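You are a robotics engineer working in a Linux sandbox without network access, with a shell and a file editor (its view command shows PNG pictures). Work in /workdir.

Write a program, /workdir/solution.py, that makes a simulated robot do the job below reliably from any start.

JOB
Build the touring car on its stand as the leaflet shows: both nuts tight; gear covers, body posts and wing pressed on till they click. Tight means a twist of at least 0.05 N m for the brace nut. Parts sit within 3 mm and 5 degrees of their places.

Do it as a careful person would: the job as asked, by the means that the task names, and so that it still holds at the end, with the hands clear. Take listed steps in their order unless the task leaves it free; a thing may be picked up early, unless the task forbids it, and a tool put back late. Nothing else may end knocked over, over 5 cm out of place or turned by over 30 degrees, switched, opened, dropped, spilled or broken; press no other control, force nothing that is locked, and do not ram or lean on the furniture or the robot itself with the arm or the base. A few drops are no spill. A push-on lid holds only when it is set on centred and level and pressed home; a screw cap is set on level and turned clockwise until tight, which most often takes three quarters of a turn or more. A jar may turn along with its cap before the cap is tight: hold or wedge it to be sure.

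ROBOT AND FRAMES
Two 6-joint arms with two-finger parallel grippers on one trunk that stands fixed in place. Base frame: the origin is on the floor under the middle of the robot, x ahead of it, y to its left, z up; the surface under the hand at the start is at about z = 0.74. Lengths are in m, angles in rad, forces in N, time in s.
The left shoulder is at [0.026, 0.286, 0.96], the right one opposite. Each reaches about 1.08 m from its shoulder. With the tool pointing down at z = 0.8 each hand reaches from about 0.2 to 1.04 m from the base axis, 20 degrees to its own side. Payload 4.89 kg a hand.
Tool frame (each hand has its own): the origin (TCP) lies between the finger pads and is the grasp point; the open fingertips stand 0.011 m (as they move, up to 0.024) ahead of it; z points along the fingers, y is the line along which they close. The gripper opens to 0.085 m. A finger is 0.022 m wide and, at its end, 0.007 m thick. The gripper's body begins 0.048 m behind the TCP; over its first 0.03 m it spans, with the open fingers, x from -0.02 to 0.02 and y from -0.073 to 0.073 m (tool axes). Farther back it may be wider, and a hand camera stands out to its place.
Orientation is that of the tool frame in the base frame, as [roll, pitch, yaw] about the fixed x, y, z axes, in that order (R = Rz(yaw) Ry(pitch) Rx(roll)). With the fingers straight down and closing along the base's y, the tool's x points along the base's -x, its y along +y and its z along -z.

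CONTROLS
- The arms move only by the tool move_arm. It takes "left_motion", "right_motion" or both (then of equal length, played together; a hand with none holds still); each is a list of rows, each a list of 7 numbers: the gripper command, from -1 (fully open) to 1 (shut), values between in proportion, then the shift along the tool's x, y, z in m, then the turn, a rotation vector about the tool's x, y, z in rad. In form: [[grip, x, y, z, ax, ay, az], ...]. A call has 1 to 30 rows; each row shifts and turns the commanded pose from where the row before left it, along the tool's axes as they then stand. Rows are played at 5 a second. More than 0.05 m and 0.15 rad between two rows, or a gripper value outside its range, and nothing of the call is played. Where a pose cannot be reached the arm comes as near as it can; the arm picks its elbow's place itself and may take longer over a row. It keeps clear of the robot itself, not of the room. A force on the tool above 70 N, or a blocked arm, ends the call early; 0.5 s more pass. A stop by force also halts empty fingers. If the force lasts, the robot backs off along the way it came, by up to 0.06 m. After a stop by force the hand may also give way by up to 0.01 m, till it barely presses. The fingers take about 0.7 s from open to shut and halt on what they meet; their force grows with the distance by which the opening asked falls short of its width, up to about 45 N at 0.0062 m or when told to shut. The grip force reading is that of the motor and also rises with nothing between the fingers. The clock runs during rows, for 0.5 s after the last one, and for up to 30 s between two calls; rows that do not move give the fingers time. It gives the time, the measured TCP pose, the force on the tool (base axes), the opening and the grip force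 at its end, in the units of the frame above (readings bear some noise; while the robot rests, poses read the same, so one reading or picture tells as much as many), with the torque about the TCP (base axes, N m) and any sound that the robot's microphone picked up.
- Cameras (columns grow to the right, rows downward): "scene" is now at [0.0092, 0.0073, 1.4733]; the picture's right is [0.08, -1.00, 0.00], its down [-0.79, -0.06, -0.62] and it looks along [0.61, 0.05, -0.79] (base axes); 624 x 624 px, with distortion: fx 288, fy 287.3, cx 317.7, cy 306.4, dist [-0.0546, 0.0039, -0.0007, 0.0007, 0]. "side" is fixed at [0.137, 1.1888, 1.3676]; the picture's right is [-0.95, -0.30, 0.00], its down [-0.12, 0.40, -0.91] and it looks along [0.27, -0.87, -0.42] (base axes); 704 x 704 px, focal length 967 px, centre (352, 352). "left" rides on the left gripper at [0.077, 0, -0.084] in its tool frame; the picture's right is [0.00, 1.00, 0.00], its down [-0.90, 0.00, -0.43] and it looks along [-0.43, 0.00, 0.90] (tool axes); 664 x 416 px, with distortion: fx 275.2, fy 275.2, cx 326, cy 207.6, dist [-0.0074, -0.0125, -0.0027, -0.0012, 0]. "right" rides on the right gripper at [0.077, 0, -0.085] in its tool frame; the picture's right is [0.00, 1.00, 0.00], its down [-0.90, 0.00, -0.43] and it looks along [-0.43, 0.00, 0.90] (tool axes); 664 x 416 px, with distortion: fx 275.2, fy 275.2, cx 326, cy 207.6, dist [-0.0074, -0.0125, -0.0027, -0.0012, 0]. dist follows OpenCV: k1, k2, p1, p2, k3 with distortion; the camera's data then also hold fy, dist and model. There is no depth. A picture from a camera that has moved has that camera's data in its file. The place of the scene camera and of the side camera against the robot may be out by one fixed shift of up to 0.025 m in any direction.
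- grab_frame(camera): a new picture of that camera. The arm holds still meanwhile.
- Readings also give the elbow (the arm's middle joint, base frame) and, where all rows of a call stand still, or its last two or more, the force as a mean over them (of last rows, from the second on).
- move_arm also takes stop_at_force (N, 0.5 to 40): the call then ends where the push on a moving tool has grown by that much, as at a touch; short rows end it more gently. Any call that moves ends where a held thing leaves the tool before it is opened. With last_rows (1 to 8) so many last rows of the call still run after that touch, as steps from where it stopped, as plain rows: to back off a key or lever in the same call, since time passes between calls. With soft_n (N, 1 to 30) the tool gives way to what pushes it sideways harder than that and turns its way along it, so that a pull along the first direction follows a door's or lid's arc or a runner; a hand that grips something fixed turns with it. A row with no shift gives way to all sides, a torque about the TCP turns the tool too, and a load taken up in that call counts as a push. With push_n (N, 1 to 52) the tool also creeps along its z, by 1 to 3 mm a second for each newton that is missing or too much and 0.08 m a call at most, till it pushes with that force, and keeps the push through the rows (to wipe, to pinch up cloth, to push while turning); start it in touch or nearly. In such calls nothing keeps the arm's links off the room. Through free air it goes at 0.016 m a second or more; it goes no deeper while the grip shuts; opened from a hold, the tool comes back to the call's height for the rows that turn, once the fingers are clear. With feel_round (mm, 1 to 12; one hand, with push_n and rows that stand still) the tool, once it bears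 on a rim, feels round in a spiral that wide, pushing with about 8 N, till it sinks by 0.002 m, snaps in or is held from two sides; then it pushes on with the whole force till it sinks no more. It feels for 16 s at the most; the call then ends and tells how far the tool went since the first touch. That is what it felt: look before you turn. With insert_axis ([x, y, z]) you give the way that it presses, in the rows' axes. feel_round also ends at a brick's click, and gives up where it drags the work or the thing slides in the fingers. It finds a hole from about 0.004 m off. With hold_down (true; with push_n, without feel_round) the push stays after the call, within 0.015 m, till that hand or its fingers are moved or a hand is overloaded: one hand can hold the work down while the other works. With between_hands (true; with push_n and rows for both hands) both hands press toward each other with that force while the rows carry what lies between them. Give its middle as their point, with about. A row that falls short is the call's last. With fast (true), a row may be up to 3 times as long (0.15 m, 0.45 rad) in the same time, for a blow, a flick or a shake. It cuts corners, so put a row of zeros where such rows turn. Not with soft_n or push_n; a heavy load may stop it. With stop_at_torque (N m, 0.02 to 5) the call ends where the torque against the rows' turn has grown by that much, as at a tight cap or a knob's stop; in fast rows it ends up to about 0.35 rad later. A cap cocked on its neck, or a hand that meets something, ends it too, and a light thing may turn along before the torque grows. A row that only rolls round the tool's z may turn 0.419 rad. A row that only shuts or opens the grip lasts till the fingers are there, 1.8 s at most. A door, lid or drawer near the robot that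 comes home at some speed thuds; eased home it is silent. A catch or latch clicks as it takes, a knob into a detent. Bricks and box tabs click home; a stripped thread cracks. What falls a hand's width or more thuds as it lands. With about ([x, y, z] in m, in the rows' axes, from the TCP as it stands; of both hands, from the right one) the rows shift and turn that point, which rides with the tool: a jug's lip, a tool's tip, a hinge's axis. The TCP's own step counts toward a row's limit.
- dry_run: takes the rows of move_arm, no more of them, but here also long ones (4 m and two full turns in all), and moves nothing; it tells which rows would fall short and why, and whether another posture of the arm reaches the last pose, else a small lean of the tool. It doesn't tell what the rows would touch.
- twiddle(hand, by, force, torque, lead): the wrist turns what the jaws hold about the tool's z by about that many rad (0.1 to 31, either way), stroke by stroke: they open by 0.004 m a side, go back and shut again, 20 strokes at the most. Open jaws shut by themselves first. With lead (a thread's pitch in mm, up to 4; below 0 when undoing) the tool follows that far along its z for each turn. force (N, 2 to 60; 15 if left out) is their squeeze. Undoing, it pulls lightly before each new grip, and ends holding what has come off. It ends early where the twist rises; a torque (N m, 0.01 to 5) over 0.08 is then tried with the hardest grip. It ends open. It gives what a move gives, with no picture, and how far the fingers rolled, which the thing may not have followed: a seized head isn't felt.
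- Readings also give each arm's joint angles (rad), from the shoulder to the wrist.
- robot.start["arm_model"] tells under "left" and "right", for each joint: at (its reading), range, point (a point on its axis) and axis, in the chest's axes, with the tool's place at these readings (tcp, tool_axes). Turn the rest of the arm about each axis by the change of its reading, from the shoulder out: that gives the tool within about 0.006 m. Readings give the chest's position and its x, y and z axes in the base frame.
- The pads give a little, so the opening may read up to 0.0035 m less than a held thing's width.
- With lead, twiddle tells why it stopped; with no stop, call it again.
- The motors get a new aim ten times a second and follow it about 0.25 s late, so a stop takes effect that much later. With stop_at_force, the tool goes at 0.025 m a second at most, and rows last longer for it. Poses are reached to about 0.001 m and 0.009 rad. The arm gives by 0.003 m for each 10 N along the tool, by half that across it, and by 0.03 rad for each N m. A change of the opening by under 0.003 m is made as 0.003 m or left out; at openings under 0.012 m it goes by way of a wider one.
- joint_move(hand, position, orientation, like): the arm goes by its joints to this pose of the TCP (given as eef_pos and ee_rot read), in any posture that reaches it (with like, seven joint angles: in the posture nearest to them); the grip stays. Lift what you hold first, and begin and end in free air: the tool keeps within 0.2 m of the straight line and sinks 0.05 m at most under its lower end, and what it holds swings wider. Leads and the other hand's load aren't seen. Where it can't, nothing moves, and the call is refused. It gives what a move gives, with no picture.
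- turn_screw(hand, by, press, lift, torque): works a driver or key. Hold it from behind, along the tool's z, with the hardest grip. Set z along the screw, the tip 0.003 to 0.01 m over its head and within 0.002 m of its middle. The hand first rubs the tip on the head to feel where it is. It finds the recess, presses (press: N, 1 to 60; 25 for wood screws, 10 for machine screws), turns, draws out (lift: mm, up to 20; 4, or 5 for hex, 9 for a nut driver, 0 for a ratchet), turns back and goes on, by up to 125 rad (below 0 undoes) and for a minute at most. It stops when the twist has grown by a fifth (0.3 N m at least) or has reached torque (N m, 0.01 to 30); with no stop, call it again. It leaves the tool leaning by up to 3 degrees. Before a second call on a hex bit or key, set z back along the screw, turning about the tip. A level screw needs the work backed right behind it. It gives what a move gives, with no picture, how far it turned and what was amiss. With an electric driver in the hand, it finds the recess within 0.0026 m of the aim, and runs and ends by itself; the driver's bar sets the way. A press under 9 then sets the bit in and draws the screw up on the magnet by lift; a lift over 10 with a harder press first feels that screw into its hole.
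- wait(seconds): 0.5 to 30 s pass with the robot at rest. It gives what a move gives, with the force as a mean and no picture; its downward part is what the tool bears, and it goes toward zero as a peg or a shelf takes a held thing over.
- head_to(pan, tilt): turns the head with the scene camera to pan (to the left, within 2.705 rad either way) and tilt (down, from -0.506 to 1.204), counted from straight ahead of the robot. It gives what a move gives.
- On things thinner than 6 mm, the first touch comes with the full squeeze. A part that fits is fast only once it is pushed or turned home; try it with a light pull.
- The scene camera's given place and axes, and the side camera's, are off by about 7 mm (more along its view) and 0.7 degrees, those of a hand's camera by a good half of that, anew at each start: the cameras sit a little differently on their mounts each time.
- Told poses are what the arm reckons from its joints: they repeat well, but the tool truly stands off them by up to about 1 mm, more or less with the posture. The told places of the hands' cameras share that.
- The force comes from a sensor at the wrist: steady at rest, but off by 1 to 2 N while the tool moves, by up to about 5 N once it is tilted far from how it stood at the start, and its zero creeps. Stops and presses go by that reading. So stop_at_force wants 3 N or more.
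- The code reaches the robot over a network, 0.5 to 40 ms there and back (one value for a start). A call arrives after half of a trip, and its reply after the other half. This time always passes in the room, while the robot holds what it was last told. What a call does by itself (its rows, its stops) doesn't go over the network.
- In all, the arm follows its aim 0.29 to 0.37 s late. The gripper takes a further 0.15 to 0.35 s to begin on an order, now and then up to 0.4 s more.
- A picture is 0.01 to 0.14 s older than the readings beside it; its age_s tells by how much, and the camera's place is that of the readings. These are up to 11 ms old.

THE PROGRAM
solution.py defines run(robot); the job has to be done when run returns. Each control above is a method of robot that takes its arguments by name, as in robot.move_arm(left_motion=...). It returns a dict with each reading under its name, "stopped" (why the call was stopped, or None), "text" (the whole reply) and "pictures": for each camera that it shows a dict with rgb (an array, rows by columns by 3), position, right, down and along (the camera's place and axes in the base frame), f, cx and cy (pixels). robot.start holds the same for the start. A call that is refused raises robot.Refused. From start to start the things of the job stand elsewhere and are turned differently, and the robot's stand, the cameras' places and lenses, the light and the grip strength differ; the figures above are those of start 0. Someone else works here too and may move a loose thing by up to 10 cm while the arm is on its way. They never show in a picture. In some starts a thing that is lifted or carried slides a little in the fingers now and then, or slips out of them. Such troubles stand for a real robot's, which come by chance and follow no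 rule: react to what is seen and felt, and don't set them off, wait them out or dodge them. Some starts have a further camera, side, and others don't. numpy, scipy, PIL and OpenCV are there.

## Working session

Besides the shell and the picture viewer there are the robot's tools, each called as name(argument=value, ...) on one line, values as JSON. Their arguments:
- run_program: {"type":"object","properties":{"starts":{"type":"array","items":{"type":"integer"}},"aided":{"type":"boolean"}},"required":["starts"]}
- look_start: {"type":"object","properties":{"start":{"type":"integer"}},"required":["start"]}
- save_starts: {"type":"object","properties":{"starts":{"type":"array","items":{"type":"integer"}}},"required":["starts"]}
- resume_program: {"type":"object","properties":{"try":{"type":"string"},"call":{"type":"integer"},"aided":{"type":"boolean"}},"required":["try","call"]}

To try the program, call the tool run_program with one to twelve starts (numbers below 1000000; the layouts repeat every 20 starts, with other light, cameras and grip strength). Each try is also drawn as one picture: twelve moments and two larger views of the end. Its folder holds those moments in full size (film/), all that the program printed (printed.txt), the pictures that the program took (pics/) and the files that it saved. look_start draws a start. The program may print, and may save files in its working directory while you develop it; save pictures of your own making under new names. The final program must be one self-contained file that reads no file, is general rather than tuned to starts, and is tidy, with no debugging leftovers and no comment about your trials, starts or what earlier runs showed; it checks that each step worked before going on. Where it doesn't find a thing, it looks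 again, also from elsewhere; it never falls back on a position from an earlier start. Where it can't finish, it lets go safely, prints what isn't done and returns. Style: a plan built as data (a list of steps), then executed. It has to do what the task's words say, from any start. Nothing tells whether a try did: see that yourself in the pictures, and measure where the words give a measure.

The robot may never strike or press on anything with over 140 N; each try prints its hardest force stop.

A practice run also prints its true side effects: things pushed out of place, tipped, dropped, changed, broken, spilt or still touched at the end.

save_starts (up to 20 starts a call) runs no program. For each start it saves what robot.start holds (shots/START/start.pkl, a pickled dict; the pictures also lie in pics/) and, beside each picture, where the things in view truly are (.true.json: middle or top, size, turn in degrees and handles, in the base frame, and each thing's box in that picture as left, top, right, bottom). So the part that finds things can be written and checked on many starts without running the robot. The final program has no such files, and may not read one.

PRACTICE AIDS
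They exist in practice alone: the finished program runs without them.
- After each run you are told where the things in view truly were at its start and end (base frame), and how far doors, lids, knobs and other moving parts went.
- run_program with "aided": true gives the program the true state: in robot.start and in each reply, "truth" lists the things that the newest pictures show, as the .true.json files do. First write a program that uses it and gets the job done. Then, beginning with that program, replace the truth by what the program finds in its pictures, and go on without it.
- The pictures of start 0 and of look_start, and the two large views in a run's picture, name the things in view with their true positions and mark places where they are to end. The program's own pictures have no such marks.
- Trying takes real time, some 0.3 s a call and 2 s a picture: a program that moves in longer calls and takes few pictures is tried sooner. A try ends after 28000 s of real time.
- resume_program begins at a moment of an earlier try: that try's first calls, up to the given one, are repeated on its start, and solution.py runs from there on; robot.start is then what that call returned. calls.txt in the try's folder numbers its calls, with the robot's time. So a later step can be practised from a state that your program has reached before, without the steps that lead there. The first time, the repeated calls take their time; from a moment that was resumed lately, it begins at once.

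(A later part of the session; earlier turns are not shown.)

```bash
cd /workdir && wc -l src/*.py && cat src/h_build.py
```

```text
   252 src/a_geom.py
   136 src/b_shapes.py
    97 src/c_kinds.py
   206 src/c_view.py
   216 src/d_hand.py
   293 src/e_find.py
   241 src/f_grasp.py
   205 src/g_scout.py
   324 src/h_build.py
    62 src/x_debug.py
    42 src/z_plan.py
  2074 total
# ---------------------------------------------------------------------------
# Building
# ---------------------------------------------------------------------------

ATTEMPTS = 12
SEARCH_WIDTHS = (3, 4, 5)
SUNK = 2.2  # a part that is felt to be less high than this over its seat has gone in
NUT_TORQUE = 0.1  # N m
NUT_TURN = 25  # a nut can't be tight before it has turned this far
PRESS_FORCE = 45


@dataclass(eq=False)
class Seat:
    """Where a part belongs in the car's frame. It begins to engage at the entry height over that place, and
    rests proud of it until it is screwed or pressed home. push is the force with which it may feel for its way
    and sunk how high it then is at most, once it is in. dodge is a level offset at which the part has to come
    down to the entry height."""
    name: str
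    at: tuple
    entry: float
    proud: float = 0
    push: float = 8
    sunk: float = SUNK
    screwed: bool = False
    dodge: tuple = (0, 0)

    def __post_init__(self):
        self.kind = KINDS[self.name]
        self.poses = equivalents(self.kind, pose_of(self.at))
        over = (self.entry + 3) * Z
        self.way = [over] + [over + (*self.dodge, rise) for rise in (0, 25)] * any(self.dodge)


@dataclass(eq=False)
class Step:
    """The seats that one step of the leaflet fills. Parts that click home are then pressed with both hands at
    once, so that the chassis doesn't tip: each spot is a place on its centre line (x, z) and the slope there."""
    title: str
    seats: list
    spots: tuple = ()


class Builder(Scout):
    """Takes the parts and fits them to the car."""

    def __init__(self, robot):
        super().__init__(robot)
        self.filled, self.clicks = {}, 0

    def refit_car(self, views):
        """Follows the chassis, which lies loose on its stand."""
        bench, hand = self.bench, views[0].hand
        others = bench.things()[2:] + hand.held(hand.pose)
        car, agreement = fit(CHASSIS, bench.car, views, (3, 3, 1, 0.005, 0.005, 0.02), others, reaches=(7, 5, 3, 2, 1.5, 1.5))
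        note('    car', offset(bench.car, car)[:3], offset(bench.car, car)[3:] / DEG, agreement.mean(), len(agreement))  #dbg
        if agreement.sum() > 40:
            bench.car = car

    def refit_load(self, view):
        """Measures how far along the pads the part sits."""
        load, tool = view.hand.load, view.hand.pose
        shape, taken, things = load.part.kind.shape, tool @ load.taken, self.bench.things()
        if load.part.kind.soft:
            shape = squashed(shape, inverse(load.taken), (view.hand.opening + 0.7) / load.grasp.width)
            pose, agreement = fit(shape, taken, [view], (0.5, 1.2, 0.02, 1e-3, 1e-3, 0.04), things, tool[:3, :3], (8, 6, 4, 3, 2, 1.5))
        else:
            pose, agreement = fit(shape, taken, [view], (0.5, 0.1, 0.02, 1e-3, 1e-3, 1e-3), things, tool[:3, :3])
        note('    load', slid(load.part.kind, tool, taken, pose), agreement.mean(), len(agreement))  #dbg
        keep('load ' + load.part.kind.name, [view], [(load.part.kind.shape, pose), (load.part.kind.shape, taken), (CHASSIS, self.bench.car)])  #dbg
        load.pose = inverse(tool) @ pose

    def confirm(self, view, part, expected, fussy):
        """The pose of a part after a last look from just above it."""
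        kind, things = part.kind, self.bench.things(but=part)
        likeness = Likeness(kind.shape, kind.key, [view], things, moved(expected, kind.shape.middle))
        fits = [fit(kind.shape, start, [view], (2, 2, 0.01, 1e-4, 1e-4, 0.05), things, reaches=(6, 4, 3, 2, 1.5))
                for start in (expected, likeness.climb(expected, (8, 4, 2), (0, 1, 5))[1])]
        pose, agreement = max(fits, key=lambda pair: likeness(pair[0]) + pair[1].mean() + 0.15 * (pair is fits[0]))
        note('    before grasp', [(moved(p, kind.shape.middle) - moved(expected, kind.shape.middle), misfit(kind, p, expected)[1] / DEG, w.mean(), likeness(p)) for p, w in fits])  #dbg
        keep('grasp ' + kind.name, [view], [(kind.shape, pose), (kind.shape, expected)])  #dbg
        if likeness(pose) + 2 * agreement.mean() < (1.0 if fussy else 0.6) or misfit(kind, pose, expected)[0] > 3:
            raise Trouble(f'the {kind.name} is no longer where it was')
        return pose

    def take(self, part, move, fussy):
        """Grasps the part and lifts it."""
        hand, grasp, name = move.hand, move.grasp, part.kind.name
        self.travel(hand, backed(move.pose @ grasp.tool), move.opening)
        pose = self.confirm(hand.look(), part, move.pose, fussy)
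        tool = pose @ grasp.tool
        hand.settle(backed(tool))
        stopped = hand.creep(hand.corrected(tool), 5, step=4)
        if stopped and np.linalg.norm(hand.pose[:3, 3] - tool[:3, 3]) > 2.5:
            raise Trouble(f'the fingers met something at the {name}', tool)
        hand.settle(tool)
        error = offset(hand.pose, tool)
        hand.grip(grasp.width - 8)
        note('    gripped', hand.opening, 'of', grasp.width, 'off', error[:3], error[3:] / DEG, hand.force)  #dbg
        if not hand.asked + 1.5 < hand.opening < grasp.width + 2:
            hand.grip(move.opening)
            raise Trouble(f'the fingers did not close well on the {name}', tool)
        taken = nudged(np.eye(4), error * [1, 0, 1, 0, 1, 0]) @ inverse(grasp.tool)
        hand.load, part.pose = Load(part, grasp, taken, taken), None
        for way in [move.pull] * bool(move.pull.any()) + [12 * Z]:
            hand.creep(shifted(hand.aim, way), 12, step=4)
        self.rise(hand)
        self.refit_load(hand.look())

    def let_go(self, hand, opening):
        """Opens the fingers and draws them back; gives the pose in which the part was left."""
        pose, hand.load = hand.pose @ hand.load.pose, None
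        hand.grip(opening)
        hand.creep(backed(hand.aim), 8, still=1)
        return pose

    def lay_down(self, hand, target, opening):
        part = hand.load.part
        self.travel(hand, shifted(target, 15 * Z) @ inverse(hand.load.pose))
        self.refit_load(hand.look())
        tool = target @ inverse(hand.load.pose)
        if hand.creep(shifted(tool, 5 * Z), 6, step=3) or hand.creep(shifted(hand.corrected(tool), -1.5 * Z), 3, step=1):
            hand.follow([shifted(hand.aim, 0.7 * Z)])
        pose = self.let_go(hand, opening)
        note('    laid', where(self.bench, part.kind, pose))  #dbg
        part.pose = shifted(pose, (self.bench.level(pose[:3, 3]) - lowest([(part.kind.shape, pose)])) * Z)

    def insert(self, hand, seat, target):
        """Lowers the held part into its seat, and feels round for the way in where it meets the rim."""
        bench, load = self.bench, hand.load

        def tool(way):
            return bench.car @ shifted(target, way) @ inverse(load.pose)

        def height():
            return (inverse(bench.car) @ hand.pose @ load.pose)[2, 3] - seat.at[2] - seat.proud

        self.travel(hand, tool(seat.way[-1] + 2 * Z))
        for way in seat.way[-2::-1]:
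            hand.creep(tool(way), 5, step=3)
        for reach in SEARCH_WIDTHS:
            view = hand.look()
            self.refit_car([view])
            self.refit_load(view)
            hand.settle(tool(seat.way[0]))
            top = hand.aim
            hand.creep(shifted(hand.corrected(tool(seat.proud * Z)), -3 * Z), 3, step=1.5)
            note('    down', height(), 'off', offset(tool(np.zeros(3)), hand.pose)[3:] / DEG, (inverse(bench.car) @ hand.pose @ load.pose)[:2, 3] - seat.at[:2], hand.force)  #dbg
            if height() < 0.8:
                return
            hand.feel(reach, seat.push)
            note('    felt', height(), 'off', offset(tool(np.zeros(3)), hand.pose)[3:] / DEG, (inverse(bench.car) @ hand.pose @ load.pose)[:2, 3] - seat.at[:2])  #dbg
            if height() < (seat.sunk if reach < SEARCH_WIDTHS[-1] else max(seat.sunk, SUNK)):
                return
            hand.creep(shifted(hand.aim, (top[2, 3] - hand.aim[2, 3] + 1) * Z), 10, step=3, still=1)
        raise Trouble(f'the {seat.name} does not go into its seat', tool(np.zeros(3)))

    def screw(self, hand, seat):
        """Turns the nut down its stud, centring the fingers on it anew for each series of strokes.
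        Tells whether it got tight."""
        opening, turned, hand.load = hand.load.grasp.width + 8, 0, None
        for _ in range(7):
            hand.grip(opening)
            self.refit_car([hand.look()])
            height = 5.5 + seat.proud * max(0, 1 - turned / 40) + tip_reach(opening)
            upright = swing(hand.aim[:3, 2], -self.bench.car[:3, 2]) @ hand.aim[:3, :3]
            goal = pose_of(moved(self.bench.car, seat.at) + height * Z, upright)
            note('    centre', goal[:3, 3] - hand.pose[:3, 3])  #dbg
            hand.settle(goal)
            rolled, tight = hand.twiddle(31, NUT_TORQUE)
            turned += rolled
            note('    twiddle', rolled, tight, hand.text.split('strokes')[-1].split())  #dbg
            if tight and turned > NUT_TURN:
                break
        hand.grip(opening)
        hand.creep(backed(hand.aim), 8, still=1)
        return tight and turned > NUT_TURN

    def inspect(self, hand, part, seated, views):
        """Measures a part that should have the seated pose in the car's frame, by these views and two more.
        Gives its true pose in that frame, or None if it doesn't show."""
        kind, bench = part.kind, self.bench
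        views = views + self.close_views(kind.shape, bench.car @ seated, bench.things(but=part), hand)
        self.refit_car(views)
        due, things = bench.car @ seated, bench.things(but=part)
        likeness = Likeness(kind.shape, kind.key, views, things, moved(due, kind.shape.middle))
        starts = [due] + sweep(kind.shape, [shifted(due, 3 * Z)], grid((5, 1), (5, 1), (5, 1)), views, things, 2)
        fits = [fit(kind.shape, start, views, (2, 2, 2, 0.04, 0.04, 0.04), things) for start in starts]
        pose, agreement = max(fits, key=lambda pair: likeness(pair[0]) + 2 * pair[1].mean() + 0.15 * (pair is fits[0]))
        note('    seated', [(moved(inverse(bench.car) @ p, kind.shape.middle) - moved(seated, kind.shape.middle), misfit(kind, p, due)[1] / DEG, w.mean(), likeness(p)) for p, w in fits])  #dbg
        keep('seat ' + kind.name, views, [(kind.shape, pose), (kind.shape, due), (CHASSIS, bench.car)])  #dbg
        return inverse(bench.car) @ pose if likeness(pose) + 2 * agreement.mean() > 0.75 else None

    def check_seat(self, hand, part, seat, seated):
        """Looks whether the part has stayed in its seat."""
        pose = self.inspect(hand, part, seated, [hand.look()])
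        distance, angle = (math.inf, 0) if pose is None else misfit(part.kind, pose, seated)
        if distance > (5 if seat.screwed else 1.7 if seat.proud else 2.4) or angle > 4 * DEG + 1.5 / part.kind.shape.radius:
            self.loosen(part, pose, seat)
            raise Trouble(f'the {seat.name} is not in its seat')

    def loosen(self, part, pose, seat):
        """Counts the part as lying loose near the seat, at that pose in the car's frame if it is known."""
        part.pose, part.fitted = None if pose is None else self.bench.car @ pose, False
        part.last_seen = moved(self.bench.car, seat.at)

    def recover(self, hand):
        """Frees the hand after a failure: what it holds goes onto a free place."""
        if hand.load:
            load, bench = hand.load, self.bench
            kind, things = load.part.kind, bench.obstacles()
            hand.creep(shifted(hand.aim, 20 * Z), 10, step=3)
            places, top = free_places(bench, kind, things), (hand.pose @ load.pose)[2, :3]
            for up in sorted(kind.ups, key=lambda up: kind.apart(up, top)):
                for _, target, opening in restings(bench, things, places, hand, kind, load.grasp, up):
                    return self.lay_down(hand, target, opening)
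            raise Lost(f'there is no place to lay the {kind.name} down')
        self.rise(hand)

    def next_part(self, seat):
        """A loose part that lies where the seated one is to be, or else the nearest that fits the seat."""
        bench, place = self.bench, moved(self.bench.car, seat.at)
        seated, chassis = [(seat.kind.shape, bench.car @ seat.poses[0])], [(CHASSIS, bench.car)]
        loose = [part for part in bench.parts if not part.fitted]
        for part in loose:
            if part.pose is not None and part.kind is not seat.kind:
                if gap(part.kind.shape, part.pose, seated, 20) < gap(part.kind.shape, part.pose, chassis, 23) - 3:
                    return part
        spots = {part: part.last_seen if part.pose is None else part.pose[:3, 3] for part in loose if part.kind is seat.kind}
        return min(spots, key=lambda part: math.inf if spots[part] is None else np.linalg.norm(spots[part] - place))

    def fill(self, seat, fussy):
        """Makes one move toward filling the seat."""
        part = self.next_part(seat)
        self.locate(part)
        planner, fits = Planner(self.bench, self.hands, part), part.kind is seat.kind
        move = fits and planner.to_seat(seat, fussy) or planner.aside() or fits and planner.to_seat(seat, False)
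        if not move:
            raise Trouble(f'the fingers can not get at the {part.kind.name}')
        note('  move', describe(move))  #dbg
        hand = move.hand
        self.take(part, move, fussy)
        if move.aside:
            return self.lay_down(hand, move.target, move.release)
        self.insert(hand, seat, move.target)
        seated = shifted(move.target, seat.proud * Z)
        self.loosen(part, seated, seat)
        if not seat.screwed:
            self.let_go(hand, move.release)
            self.check_seat(hand, part, seat, seated)
        elif not self.screw(hand, seat):
            self.check_seat(hand, part, seat, seated)
            raise Lost('the nut does not get tight')
        part.pose, part.fitted, self.filled[seat] = move.target, True, part

    def push_together(self, aims):
        rows = {f'{hand.side}_motion': hand.rows([aim] * 3) for hand, aim in zip(self.hands, aims)}
        reply = self.hands[0].robot.move_arm(**rows)
        for hand in self.hands:
            hand.read(reply)
            hand.aim = hand.pose if reply['stopped'] else hand.aim
        self.clicks += reply['text'].count('snap')
        note('    press', [(hand.pose[:3, 3], hand.force) for hand in self.hands], heard(reply))  #dbg

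    def press(self, step):
        """Presses the step's parts home, ever harder till each has clicked."""
        bench, tools = self.bench, {}
        for hand, (x, z, slope) in zip(self.hands, sorted(step.spots, key=lambda spot: -spot[0] * bench.car[1, 0])):
            facing = DOWN @ turn(Z, math.pi * (x > 0))
            tools[hand] = bench.car @ pose_of((x, 0, z), turn(Y, -slope * DEG) @ facing) @ pose_of(-tip_reach(0) * Z)
        for number, hand in enumerate(sorted(self.hands, key=lambda hand: hand.sign * hand.aim[1, 3])):
            self.travel(hand, shifted(tools[hand], 8 * Z), 0, alone=number == 0)
        idle = [hand.force for hand in self.hands]
        for hand in self.hands:
            hand.creep(shifted(hand.aim, -12 * Z), 3, step=1.5)
            note('    touch', hand.side, hand.pose[:3, 3] - tools[hand][:3, 3], hand.force)  #dbg
        rest = [hand.aim for hand in self.hands]
        for _ in range(14):
            pushes = [hand.force - zero for hand, zero in zip(self.hands, idle)]
            if self.clicks < len(step.seats) and max(push[2] for push in pushes) < PRESS_FORCE:
                self.push_together([shifted(hand.aim, push * [0.15, 0.15, 0] - 2.5 * Z) for hand, push in zip(self.hands, pushes)])
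        self.push_together(rest)
        self.push_together([shifted(aim, 25 * Z) for aim in rest])
        for hand in self.hands:
            self.park(hand)
        if self.clicks < len(step.seats):
            self.check_home(step)

    def check_home(self, step):
        """Looks which of the step's parts stands proud, if any; its seat then counts as empty again."""
        poses = {seat: self.inspect(None, self.filled[seat], self.filled[seat].pose, []) for seat in step.seats}
        heights = {seat: math.inf if pose is None else pose[2, 3] - seat.at[2] for seat, pose in poses.items()}
        seat = max(heights, key=heights.get)
        if heights[seat] > 1:
            self.loosen(self.filled.pop(seat), poses[seat], seat)
            raise Trouble(f'the {seat.name} has not clicked home')

    def carry_out(self, step):
        """Does a step of the plan; after a failure it frees the hands and tries again."""
        tries, failed, self.clicks = collections.Counter(), False, 0
        while (seat := next((seat for seat in step.seats if seat not in self.filled), None)) or step.spots:
            tries[seat] += 1
            if tries[seat] > ATTEMPTS:
                raise Lost('it has failed too often')
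            try:
                for hand in self.hands if failed else ():
                    self.recover(hand)
                failed = False
                if not seat:
                    return self.press(step)
                note(seat.name, seat.at)  #dbg
                self.fill(seat, fussy=tries[seat] <= 4)
            except Lost:
                raise
            except Trouble as trouble:
                print(f'Trying again: {trouble}.')
                self.bench.mishaps += [trouble.tool] * (trouble.tool is not None)
                failed = True

    def leave(self):
        """Lays down what is still held and takes the hands clear."""
        for hand in self.hands if self.bench else ():
            self.recover(hand)
            self.park(hand)
```

```bash
cd /workdir && cat src/z_plan.py src/b_shapes.py src/c_kinds.py
```

```text
# ---------------------------------------------------------------------------
# The leaflet
# ---------------------------------------------------------------------------

PLAN = [
    Step('battery', [Seat('battery', (14, -35, 22), entry=6)]),
    Step('battery brace', [Seat('brace', (14, -35, 41), entry=12)]),
    Step('brace nuts', [Seat('nut', (x, -35, 45), entry=8, proud=4.5, push=5, screwed=True) for x in (-32, 60)]),
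    Step('speed control', [Seat('control', (-16.5, 33, 22), entry=6)]),
    Step('steering servo', [Seat('servo', (-55.3, 33, 22), entry=6)]),
    Step('receiver', [Seat('receiver', (-56, -35, 22), entry=6)]),
    Step('motor', [Seat('motor', (30, 27.1, 41.6), entry=14)]),
    Step('axles', [Seat('axle', (x, 0, 41.6), entry=18) for x in (-100, 100)]),
    Step('drive shaft', [Seat('shaft', (0, 0, 41.5), entry=15)]),
    Step('gear covers', [Seat('cover', (x, 0, 46.75), entry=5, proud=2, sunk=-1.1) for x in (-100, 100)],
         spots=((-100, 59.25, 0), (100, 59.25, 0))),
    Step('top deck', [Seat('deck', (0, 0, 61.5), entry=13, push=4, sunk=3)]),
    Step('body posts', [Seat('post', (x, 0, 64.5), entry=10, proud=2, push=5) for x in (-131, 131)],
         spots=((-131, 96.5, 0), (131, 96.5, 0))),
    Step('wing', [Seat('wing', (152, 0, 51), entry=11, proud=2, push=5)], spots=((-95, 64.5, 0), (155, 80.7, 10))),
    Step('bumper', [Seat('bumper', (-151.5, 0, 22), entry=18, push=5, dodge=(-6, 0))]),
]


def run(robot):
    builder, to_do = Builder(robot), list(PLAN)
    watch(robot, builder)  #dbg
    try:
        builder.take_stock()
        while to_do:
            builder.carry_out(to_do[0])
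            to_do.pop(0)
        print('The car is built.')
    except (Trouble, robot.Refused) as trouble:
        print(f'Stopped: {trouble}. Not done: {", ".join(step.title for step in to_do)}.')
    finally:  #dbg
        store()  #dbg
    try:
        builder.leave()
    except (Trouble, robot.Refused) as trouble:
        print(f'The hands could not be taken clear: {trouble}.')
    last_look(builder)  #dbg
# ---------------------------------------------------------------------------
# The kit. The car's frame lies on the mat under the chassis: x to the rear, z up.
# ---------------------------------------------------------------------------

PLATE = 22.0


def rounded(a, b, corner):
    return [(sx * (a - dx), sy * (b - dy)) for sx in (-1, 1) for sy in (-1, 1) for dx, dy in ((0, corner), (corner, 0))]


def block(a, b, top, colour, chamfer=1.5):
    """A box with a chamfer round its foot."""
    levels = ((chamfer, 0), (0, chamfer), (0, top))
    return Solid(np.array([(sx * (a - c), sy * (b - c), z) for sx in (-1, 1) for sy in (-1, 1) for c, z in levels]), colour)


def tray(x, y, length, width):
    section = ((0, 0), (0, 4.5), (1.5, 6), (2.4, 6), (2.4, 0))
    wall = lambda centre, half, side: [(centre + side * (half + out), PLATE + up) for out, up in section]
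    a, b = length / 2, width / 2
    return ([prism(wall(y, b, side), 0, (x - a - 2.4, x + a + 2.4), 'black') for side in (-1, 1)]
            + [prism(wall(x, a, side), 1, (y - b, y + b), 'black') for side in (-1, 1)])


def chassis_shape():
    plate = [prism(outline, 2, (18.4, PLATE), 'white') for outline in (
        [(sx * x, sy * y) for sx in (-1, 1) for sy in (-1, 1) for x, y in ((70.6, 54), (87.6, 22))],
        [(x, s * 22) for s in (-1, 1) for x in (-130, -87.6)],
        [(x, s * y) for s in (-1, 1) for x, y in ((-130, 22), (-142, 30), (-160, 30))],
        [(x, s * y) for s in (-1, 1) for x, y in ((87.6, 22), (140, 22), (160, 10))])]
    gearbox = mirrored([box((77, 93.5), (12.2, 17), (PLATE, 51.5), 'black'),
                        box((93.5, 106.5), (12.2, 17), (PLATE, 35.5), 'black'),
                        box((106.5, 123), (12.2, 17), (PLATE, 51.5), 'black'),
                        box((77, 80.5), (4.5, 12.2), (PLATE, 51.5), 'black')], 1)
    gearbox += [box((77, 80.5), (-4.5, 4.5), (PLATE, 37), 'black'),
                box((120, 123), (-12.2, 12.2), (PLATE, 51.5), 'black'),
                rod(2, (131, 0), [(PLATE, 9), (61.5, 9)], 'red'),
                rod(2, (131, 0), [(61.5, 5.5), (74.5, 5.5)], 'white')]
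    studs = [solid for x in (-32, 60) for solid in (rod(2, (x, -35), [(PLATE, 9), (40.3, 9)], 'red'),
                                                    rod(2, (x, -35), [(40.3, 4), (53, 4)], 'white'))]
    cradle = [box((x - 2.8, x + 2.8), ys, (PLATE, top), 'red') for x in (16, 44)
              for ys, top in (((9.1, 12.6), 44), ((12.6, 41.6), 27.5), ((41.6, 45.1), 44))]
    cradle += [box(xs, (20.1, 34.1), (PLATE, 33), 'red') for xs in ((4.5, 7.5), (52.5, 55.5))]
    ends = mirrored([rod(2, (-151.5, 16), [(PLATE, 5.6), (40, 5.6)], 'black')], 1)
    ends += [box((146.2, 157.8), (-9, 9), (PLATE, 51), 'black'), box((149.7, 154.3), (-5.7, 5.7), (51, 62), 'black')]
    trays = tray(14, -35, 73.2, 31.2) + tray(-56, -35, 21.2, 27.2) + tray(-55.3, 33, 16.4, 33.2) + tray(-16.5, 33, 31.2, 27.2)
    return Shape(plate + mirrored(gearbox, 0) + studs + cradle + ends + trays, spacing=2)


def fixture_shape():
    """What stands fixed on the mat: the stand with its pegs, and the rests and chocks for loose parts."""
    def lump(x, y, length, width, top):
        return box((x - length / 2, x + length / 2), (y - width / 2, y + width / 2), (0, top), 'grey')

    stand = [lump(40, 57.5, 12, 4, 21), lump(90, 29, 5, 5, 21)]
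    chocks = [lump(x, 70, 5, 18, 3) for x in (225.5, 259)]
    paired = mirrored(stand + chocks, 1) + [lump(90, -130, 6, 28, 8), lump(322, -20, 4, 4, 4)]
    brace_rests = [lump(x, -197, 6, 20, 8) for x in (-197.5, -133)]
    cradle = [lump(x, y, 5, width, top) for x in (114, 142) for y, width, top in ((-213.5, 3.5, 19), (-197.5, 28.5, 3), (-181.5, 3.5, 19))]
    shaft_rests = [lump(x, -198, 6, 13, 20) for x in (208, 339)]
    return Shape(mirrored(paired, 0) + brace_rests + cradle + shaft_rests + [lump(0, 0, 114, 60, 19)], spacing=2)


def holes(places, faces, diameter):
    return [((*place, z), normal, diameter) for place in places for z, normal in zip(faces, (-Z, Z))]


CHASSIS, FIXTURES = chassis_shape(), fixture_shape()
MAT = box((-365, 365), (-246, 94), (-8, 0), 'grey', traced=False)
ROOM = Shape([MAT, box((-900, 1500), (-700, 400), (-60, -8), 'green', traced=False),  # table
              prism([(122, -8), (240, 208), (340, -8)], 0, (-168, 168), 'white'),  # leaflet
              box((-900, 1500), (380, 500), (-8, 900), 'white', traced=False),  # wall
              box((-400, 400), (200, 380), (480, 900), 'grey', traced=False),  # shelf
              box((545, 1500), (-60, 380), (-8, 70), 'grey', traced=False),  # the next table's things
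              box((545, 1500), (120, 380), (70, 250), 'white', traced=False)], spacing=8)

SHAPES = dict(
    battery=Shape([block(36, 15, 19, 'purple')]),
    brace=Shape([prism(rounded(54, 7, 1.5), 2, (0, 4), 'yellow'), box((-18, 18), (-4, 4), (4, 12), 'yellow')],
                holes([(-46, 0), (46, 0)], (0, 4), 5)),
    nut=Shape([rod(2, (0, 0), [(0, 10), (3, 10)], 'brass'), rod(2, (0, 0), [(3, 16), (13, 16)], 'brass')],
              holes([(0, 0)], (0, 13), 4.2), spacing=1),
    control=Shape([box((-15, 15), (-13, 13), (0, 8.5), 'black'), box((-15, 15), (-13, 13), (8.5, 11.5), 'green')]
                  + [box((-15, 15), (y - 0.9, y + 0.9), (11.5, 20), 'green') for y in np.linspace(-11.6, 11.6, 7)]),
    servo=Shape([box((-7.5, 7.5), (-16, 16), (0, 27), 'blue'), rod(2, (0, -10), [(27, 11), (30, 11)], 'black'),
                 prism([(4, -14), (4, -6), (-15, -8), (-15, -12)], 2, (30, 32.5), 'white')]),
    receiver=Shape([block(10, 13, 16, 'white')]),
    motor=Shape([rod(0, (0, 0), [(-22, 28), (-15, 28)], 'black'), rod(0, (0, 0), [(-15, 28), (22, 28)], 'white'),
                 rod(0, (0, 0), [(22, 3), (26, 3)], 'white'), rod(0, (0, 0), [(26, 17.5), (32, 17.5)], 'brass')]),
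    axle=Shape([rod(1, (0, 0), [(-3, 25.5), (3, 25.5)], 'cream')]
               + mirrored([rod(1, (0, 0), [(3, 22), (9.5, 22), (11, 19.5)], 'cream'),
                           rod(1, (0, 0), [(11, 12), (17, 12)], 'white'), rod(1, (0, 0), [(17, 6), (58, 6)], 'white'),
                           rod(1, (0, 0), [(58, 54), (61, 60), (79, 60), (82, 54)], 'black')], 1),
               [((0, s * y, 0), (0, s * out, 0), 46) for s in (-1, 1) for y, out in ((58, -1), (82, 1))]),
    shaft=Shape([rod(0, (0, 0), [(-76, 6), (56, 6)], 'red'), rod(0, (0, 0), [(56, 36.5), (62, 36.5)], 'white'),
                 rod(0, (0, 0), [(62, 6), (76, 6)], 'red')]
                + mirrored([rod(0, (0, 0), [(76, 8), (81, 8)], 'white'),
                            rod(0, (0, 0), [(81, 10.5), (82, 10.5), (86, 6)], 'grey')], 0)),
    cover=Shape([box((-26, 26), (-20, 20), (10, 12.5), 'orange')]
                + mirrored([box((-26, 26), (17.5, 20), (0, 10), 'orange')], 1)
                + mirrored([box((23.5, 26), (-17.5, 17.5), (0, 10), 'orange')], 0)),
    deck=Shape([prism(rounded(140, 11, 3), 2, (0, 3), 'black'), box((-20, 20), (-5, 5), (3, 13), 'green')],
               holes([(-131, 0), (131, 0)], (0, 3), 6.5), spacing=2),
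    post=Shape([rod(2, (0, 0), [(0, 13), (19, 13), (20, 11)], 'white'), rod(2, (0, 0), [(20, 6.4), (32, 5.2)], 'white')],
               [((0, 0, 0), -Z, 7)], spacing=1),
    wing=Shape([box((-5.6, 7), (-9.3, 9.3), (0, 21), 'teal'),
                prism([(-9, 21), (-9, 27.5), (21, 33), (21, 29)], 1, (-48, 48), 'teal')]
               + mirrored([prism([(-10, 18.7), (-10, 29.6), (22.5, 36.8), (22.5, 18.7)], 1, (48, 50), 'teal')], 1)),
    bumper=Shape([prism([(-16.2, 0)] + [(x, s * y) for s in (-1, 1) for x, y in
                                        ((-12.6, 27), (-3, 44), (0, 46), (8.5, 46), (11, 43.5))], 2, (0, 16), 'grey')],
                 holes([(0, -16), (0, 16)], (0, 16), 7)),
)


def tip_reach(opening):
    """How far the fingertips stand ahead of the TCP."""
    return math.sqrt(57.5 ** 2 - (opening / 2 - 5.5) ** 2) - 33


@functools.cache
def gripper_shape(opening):
    """Fingers and palm in the tool's frame."""
    tip, pad = tip_reach(opening), opening / 2
    finger = [box((-11, 11), (pad, pad + 7.5), (tip - 37.5, tip), 'black'),
              prism([(pad + 7.5, tip - 6), (pad + 13, tip - 6), (pad + 32, tip - 43), (pad + 7.5, tip - 43)],
                    0, (-8, 8), 'black'),
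              prism([(pad, tip - 37.5), (pad + 32, tip - 41), (pad + 32, tip - 55), (42, -75), (0, -75), (0, -48)],
                    0, (-20, 20), 'black')]
    return Shape(mirrored(finger, 1), spacing=3)


WRIST_SHAPE = Shape([rod(2, (0, 0), [(-150, 90), (-104, 80), (-70, 76)], 'black'),
                     rod(2, (0, 0), [(-300, 100), (-150, 90)], 'black'),
                     box((-57, 100), (-15, 15), (-121, -84), 'black')], spacing=8)
JOINTS_SHAPE = Shape([rod(0, (0, 0), [(-50, 84), (160, 84)], 'black'), rod(1, (100, 0), [(-45, 84), (190, 84)], 'black')], spacing=8)
@dataclass(eq=False)
class Kind:
    """A sort of part. key is the colour it is noticed by; spin is the axis it is round about, if any;
    twin says that a half turn about its z leaves it the same, plain that its top and bottom look much alike,
    soft that it squashes in a grip."""
    name: str
    key: str
    spin: np.ndarray = None
    twin: bool = False
    plain: bool = False
    soft: bool = False
    count: int = 1

    def __post_init__(self):
        self.shape = SHAPES[self.name]
        hulls = [ConvexHull(s.corners) for s in self.shape.solids]
        keyed = np.array([h.area * (s.colour == self.key) for h, s in zip(hulls, self.shape.solids)])
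        self.key_point = np.average(self.shape.centres, axis=0, weights=keyed)
        self.key_area = keyed.sum() / 4
        self.mass_point = np.average(self.shape.centres, axis=0, weights=[h.volume for h in hulls])
        self.ups = self.resting_ways()

    def resting_ways(self):
        """The directions that can point up while the part lies still, upright first."""
        around = np.array([np.cos(np.arange(24) * 15 * DEG), np.sin(np.arange(24) * 15 * DEG), np.zeros(24)])
        ups = [Z]
        for plane in faces_and_edges(self.shape.corners)[0]:
            foot = self.shape.corners[self.shape.corners @ plane[:3] + plane[3] > -0.3]
            wide = ((foot - self.mass_point) @ swing(Z, plane[:3]) @ around).max(axis=0).min() > 0.4
            if wide and all(self.apart(-plane[:3], up) > 12 * DEG for up in ups):
                ups.append(-plane[:3])
        return ups

    def apart(self, a, b):
        """The angle between two directions of the part, as far as its symmetry tells them apart."""
        if self.spin is not None:
            return abs(angle_between(a, self.spin) - angle_between(b, self.spin))
        return min(angle_between(a, b * flip) for flip in ([1, 1, 1], [-1, -1, 1])[:1 + self.twin])

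    def resting(self, up, yaw, place):
        """The pose in which the part lies with its key point over the place."""
        rot = turn(Z, yaw) @ swing(up, Z)
        x, y, _ = rot @ self.key_point
        return pose_of(place - np.array([x, y, (self.shape.corners @ up).min()]), rot)


KINDS = {kind.name: kind for kind in (
    Kind('axle', 'cream', spin=Y, twin=True, count=2), Kind('deck', 'green', twin=True), Kind('shaft', 'red', spin=X),
    Kind('battery', 'purple', twin=True, plain=True), Kind('wing', 'teal'), Kind('cover', 'orange', twin=True, count=2),
    Kind('brace', 'yellow', twin=True), Kind('servo', 'blue'), Kind('control', 'green', twin=True),
    Kind('motor', 'white', spin=X), Kind('bumper', 'grey', plain=True, soft=True), Kind('nut', 'brass', spin=Z, count=2),
    Kind('receiver', 'white', twin=True, plain=True), Kind('post', 'white', spin=Z, count=2))}


@dataclass(eq=False)
class Part:
    """One part. Its pose is in the base frame while it is loose and in the car's once it is fitted;
    it is None while the part is in a hand or has not been found."""
    kind: Kind
    pose: np.ndarray = None
    fitted: bool = False
    last_seen: np.ndarray = None


class Bench:
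    """What is known of the workplace. The mat's frame is the car's, but stays put when the chassis shifts."""

    def __init__(self, car):
        self.car = car
        self.mat = pose_of(car[:3, 3], turn(Z, heading(car)))
        self.parts = [Part(kind) for kind in KINDS.values() for _ in range(kind.count)]
        self.mishaps = []

    def wariness(self, tool):
        """A cost for tool poses like those at which something went wrong before."""
        steps = [np.abs(offset(pose, tool)) for pose in self.mishaps]
        return 2.5 * sum(step[:3].max() < 15 and step[3:].max() < 12 * DEG for step in steps)

    def things(self, but=None):
        """The shapes on the mat with their poses."""
        return [(CHASSIS, self.car), (FIXTURES, self.mat)] + [
            (part.kind.shape, self.car @ part.pose if part.fitted else part.pose)
            for part in self.parts if part.pose is not None and part is not but]

    def obstacles(self, but=None):
        return [(ROOM, self.mat)] + self.things(but)

    def level(self, points):
        """The height of the mat or the table under the points."""
        low, high = MAT.corners.min(axis=0), MAT.corners.max(axis=0)
        local = moved(inverse(self.mat), points)
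        return self.mat[2, 3] + low[2] * ((local < low + 4) | (local > high - 4))[..., :2].any(axis=-1)

    def holds(self, place):
        """Whether a part of the kit can lie there."""
        x, y, _ = moved(inverse(self.mat), place)
        return abs(x) < 530 and -300 < y < (125 if abs(x) < 175 else 260)
```

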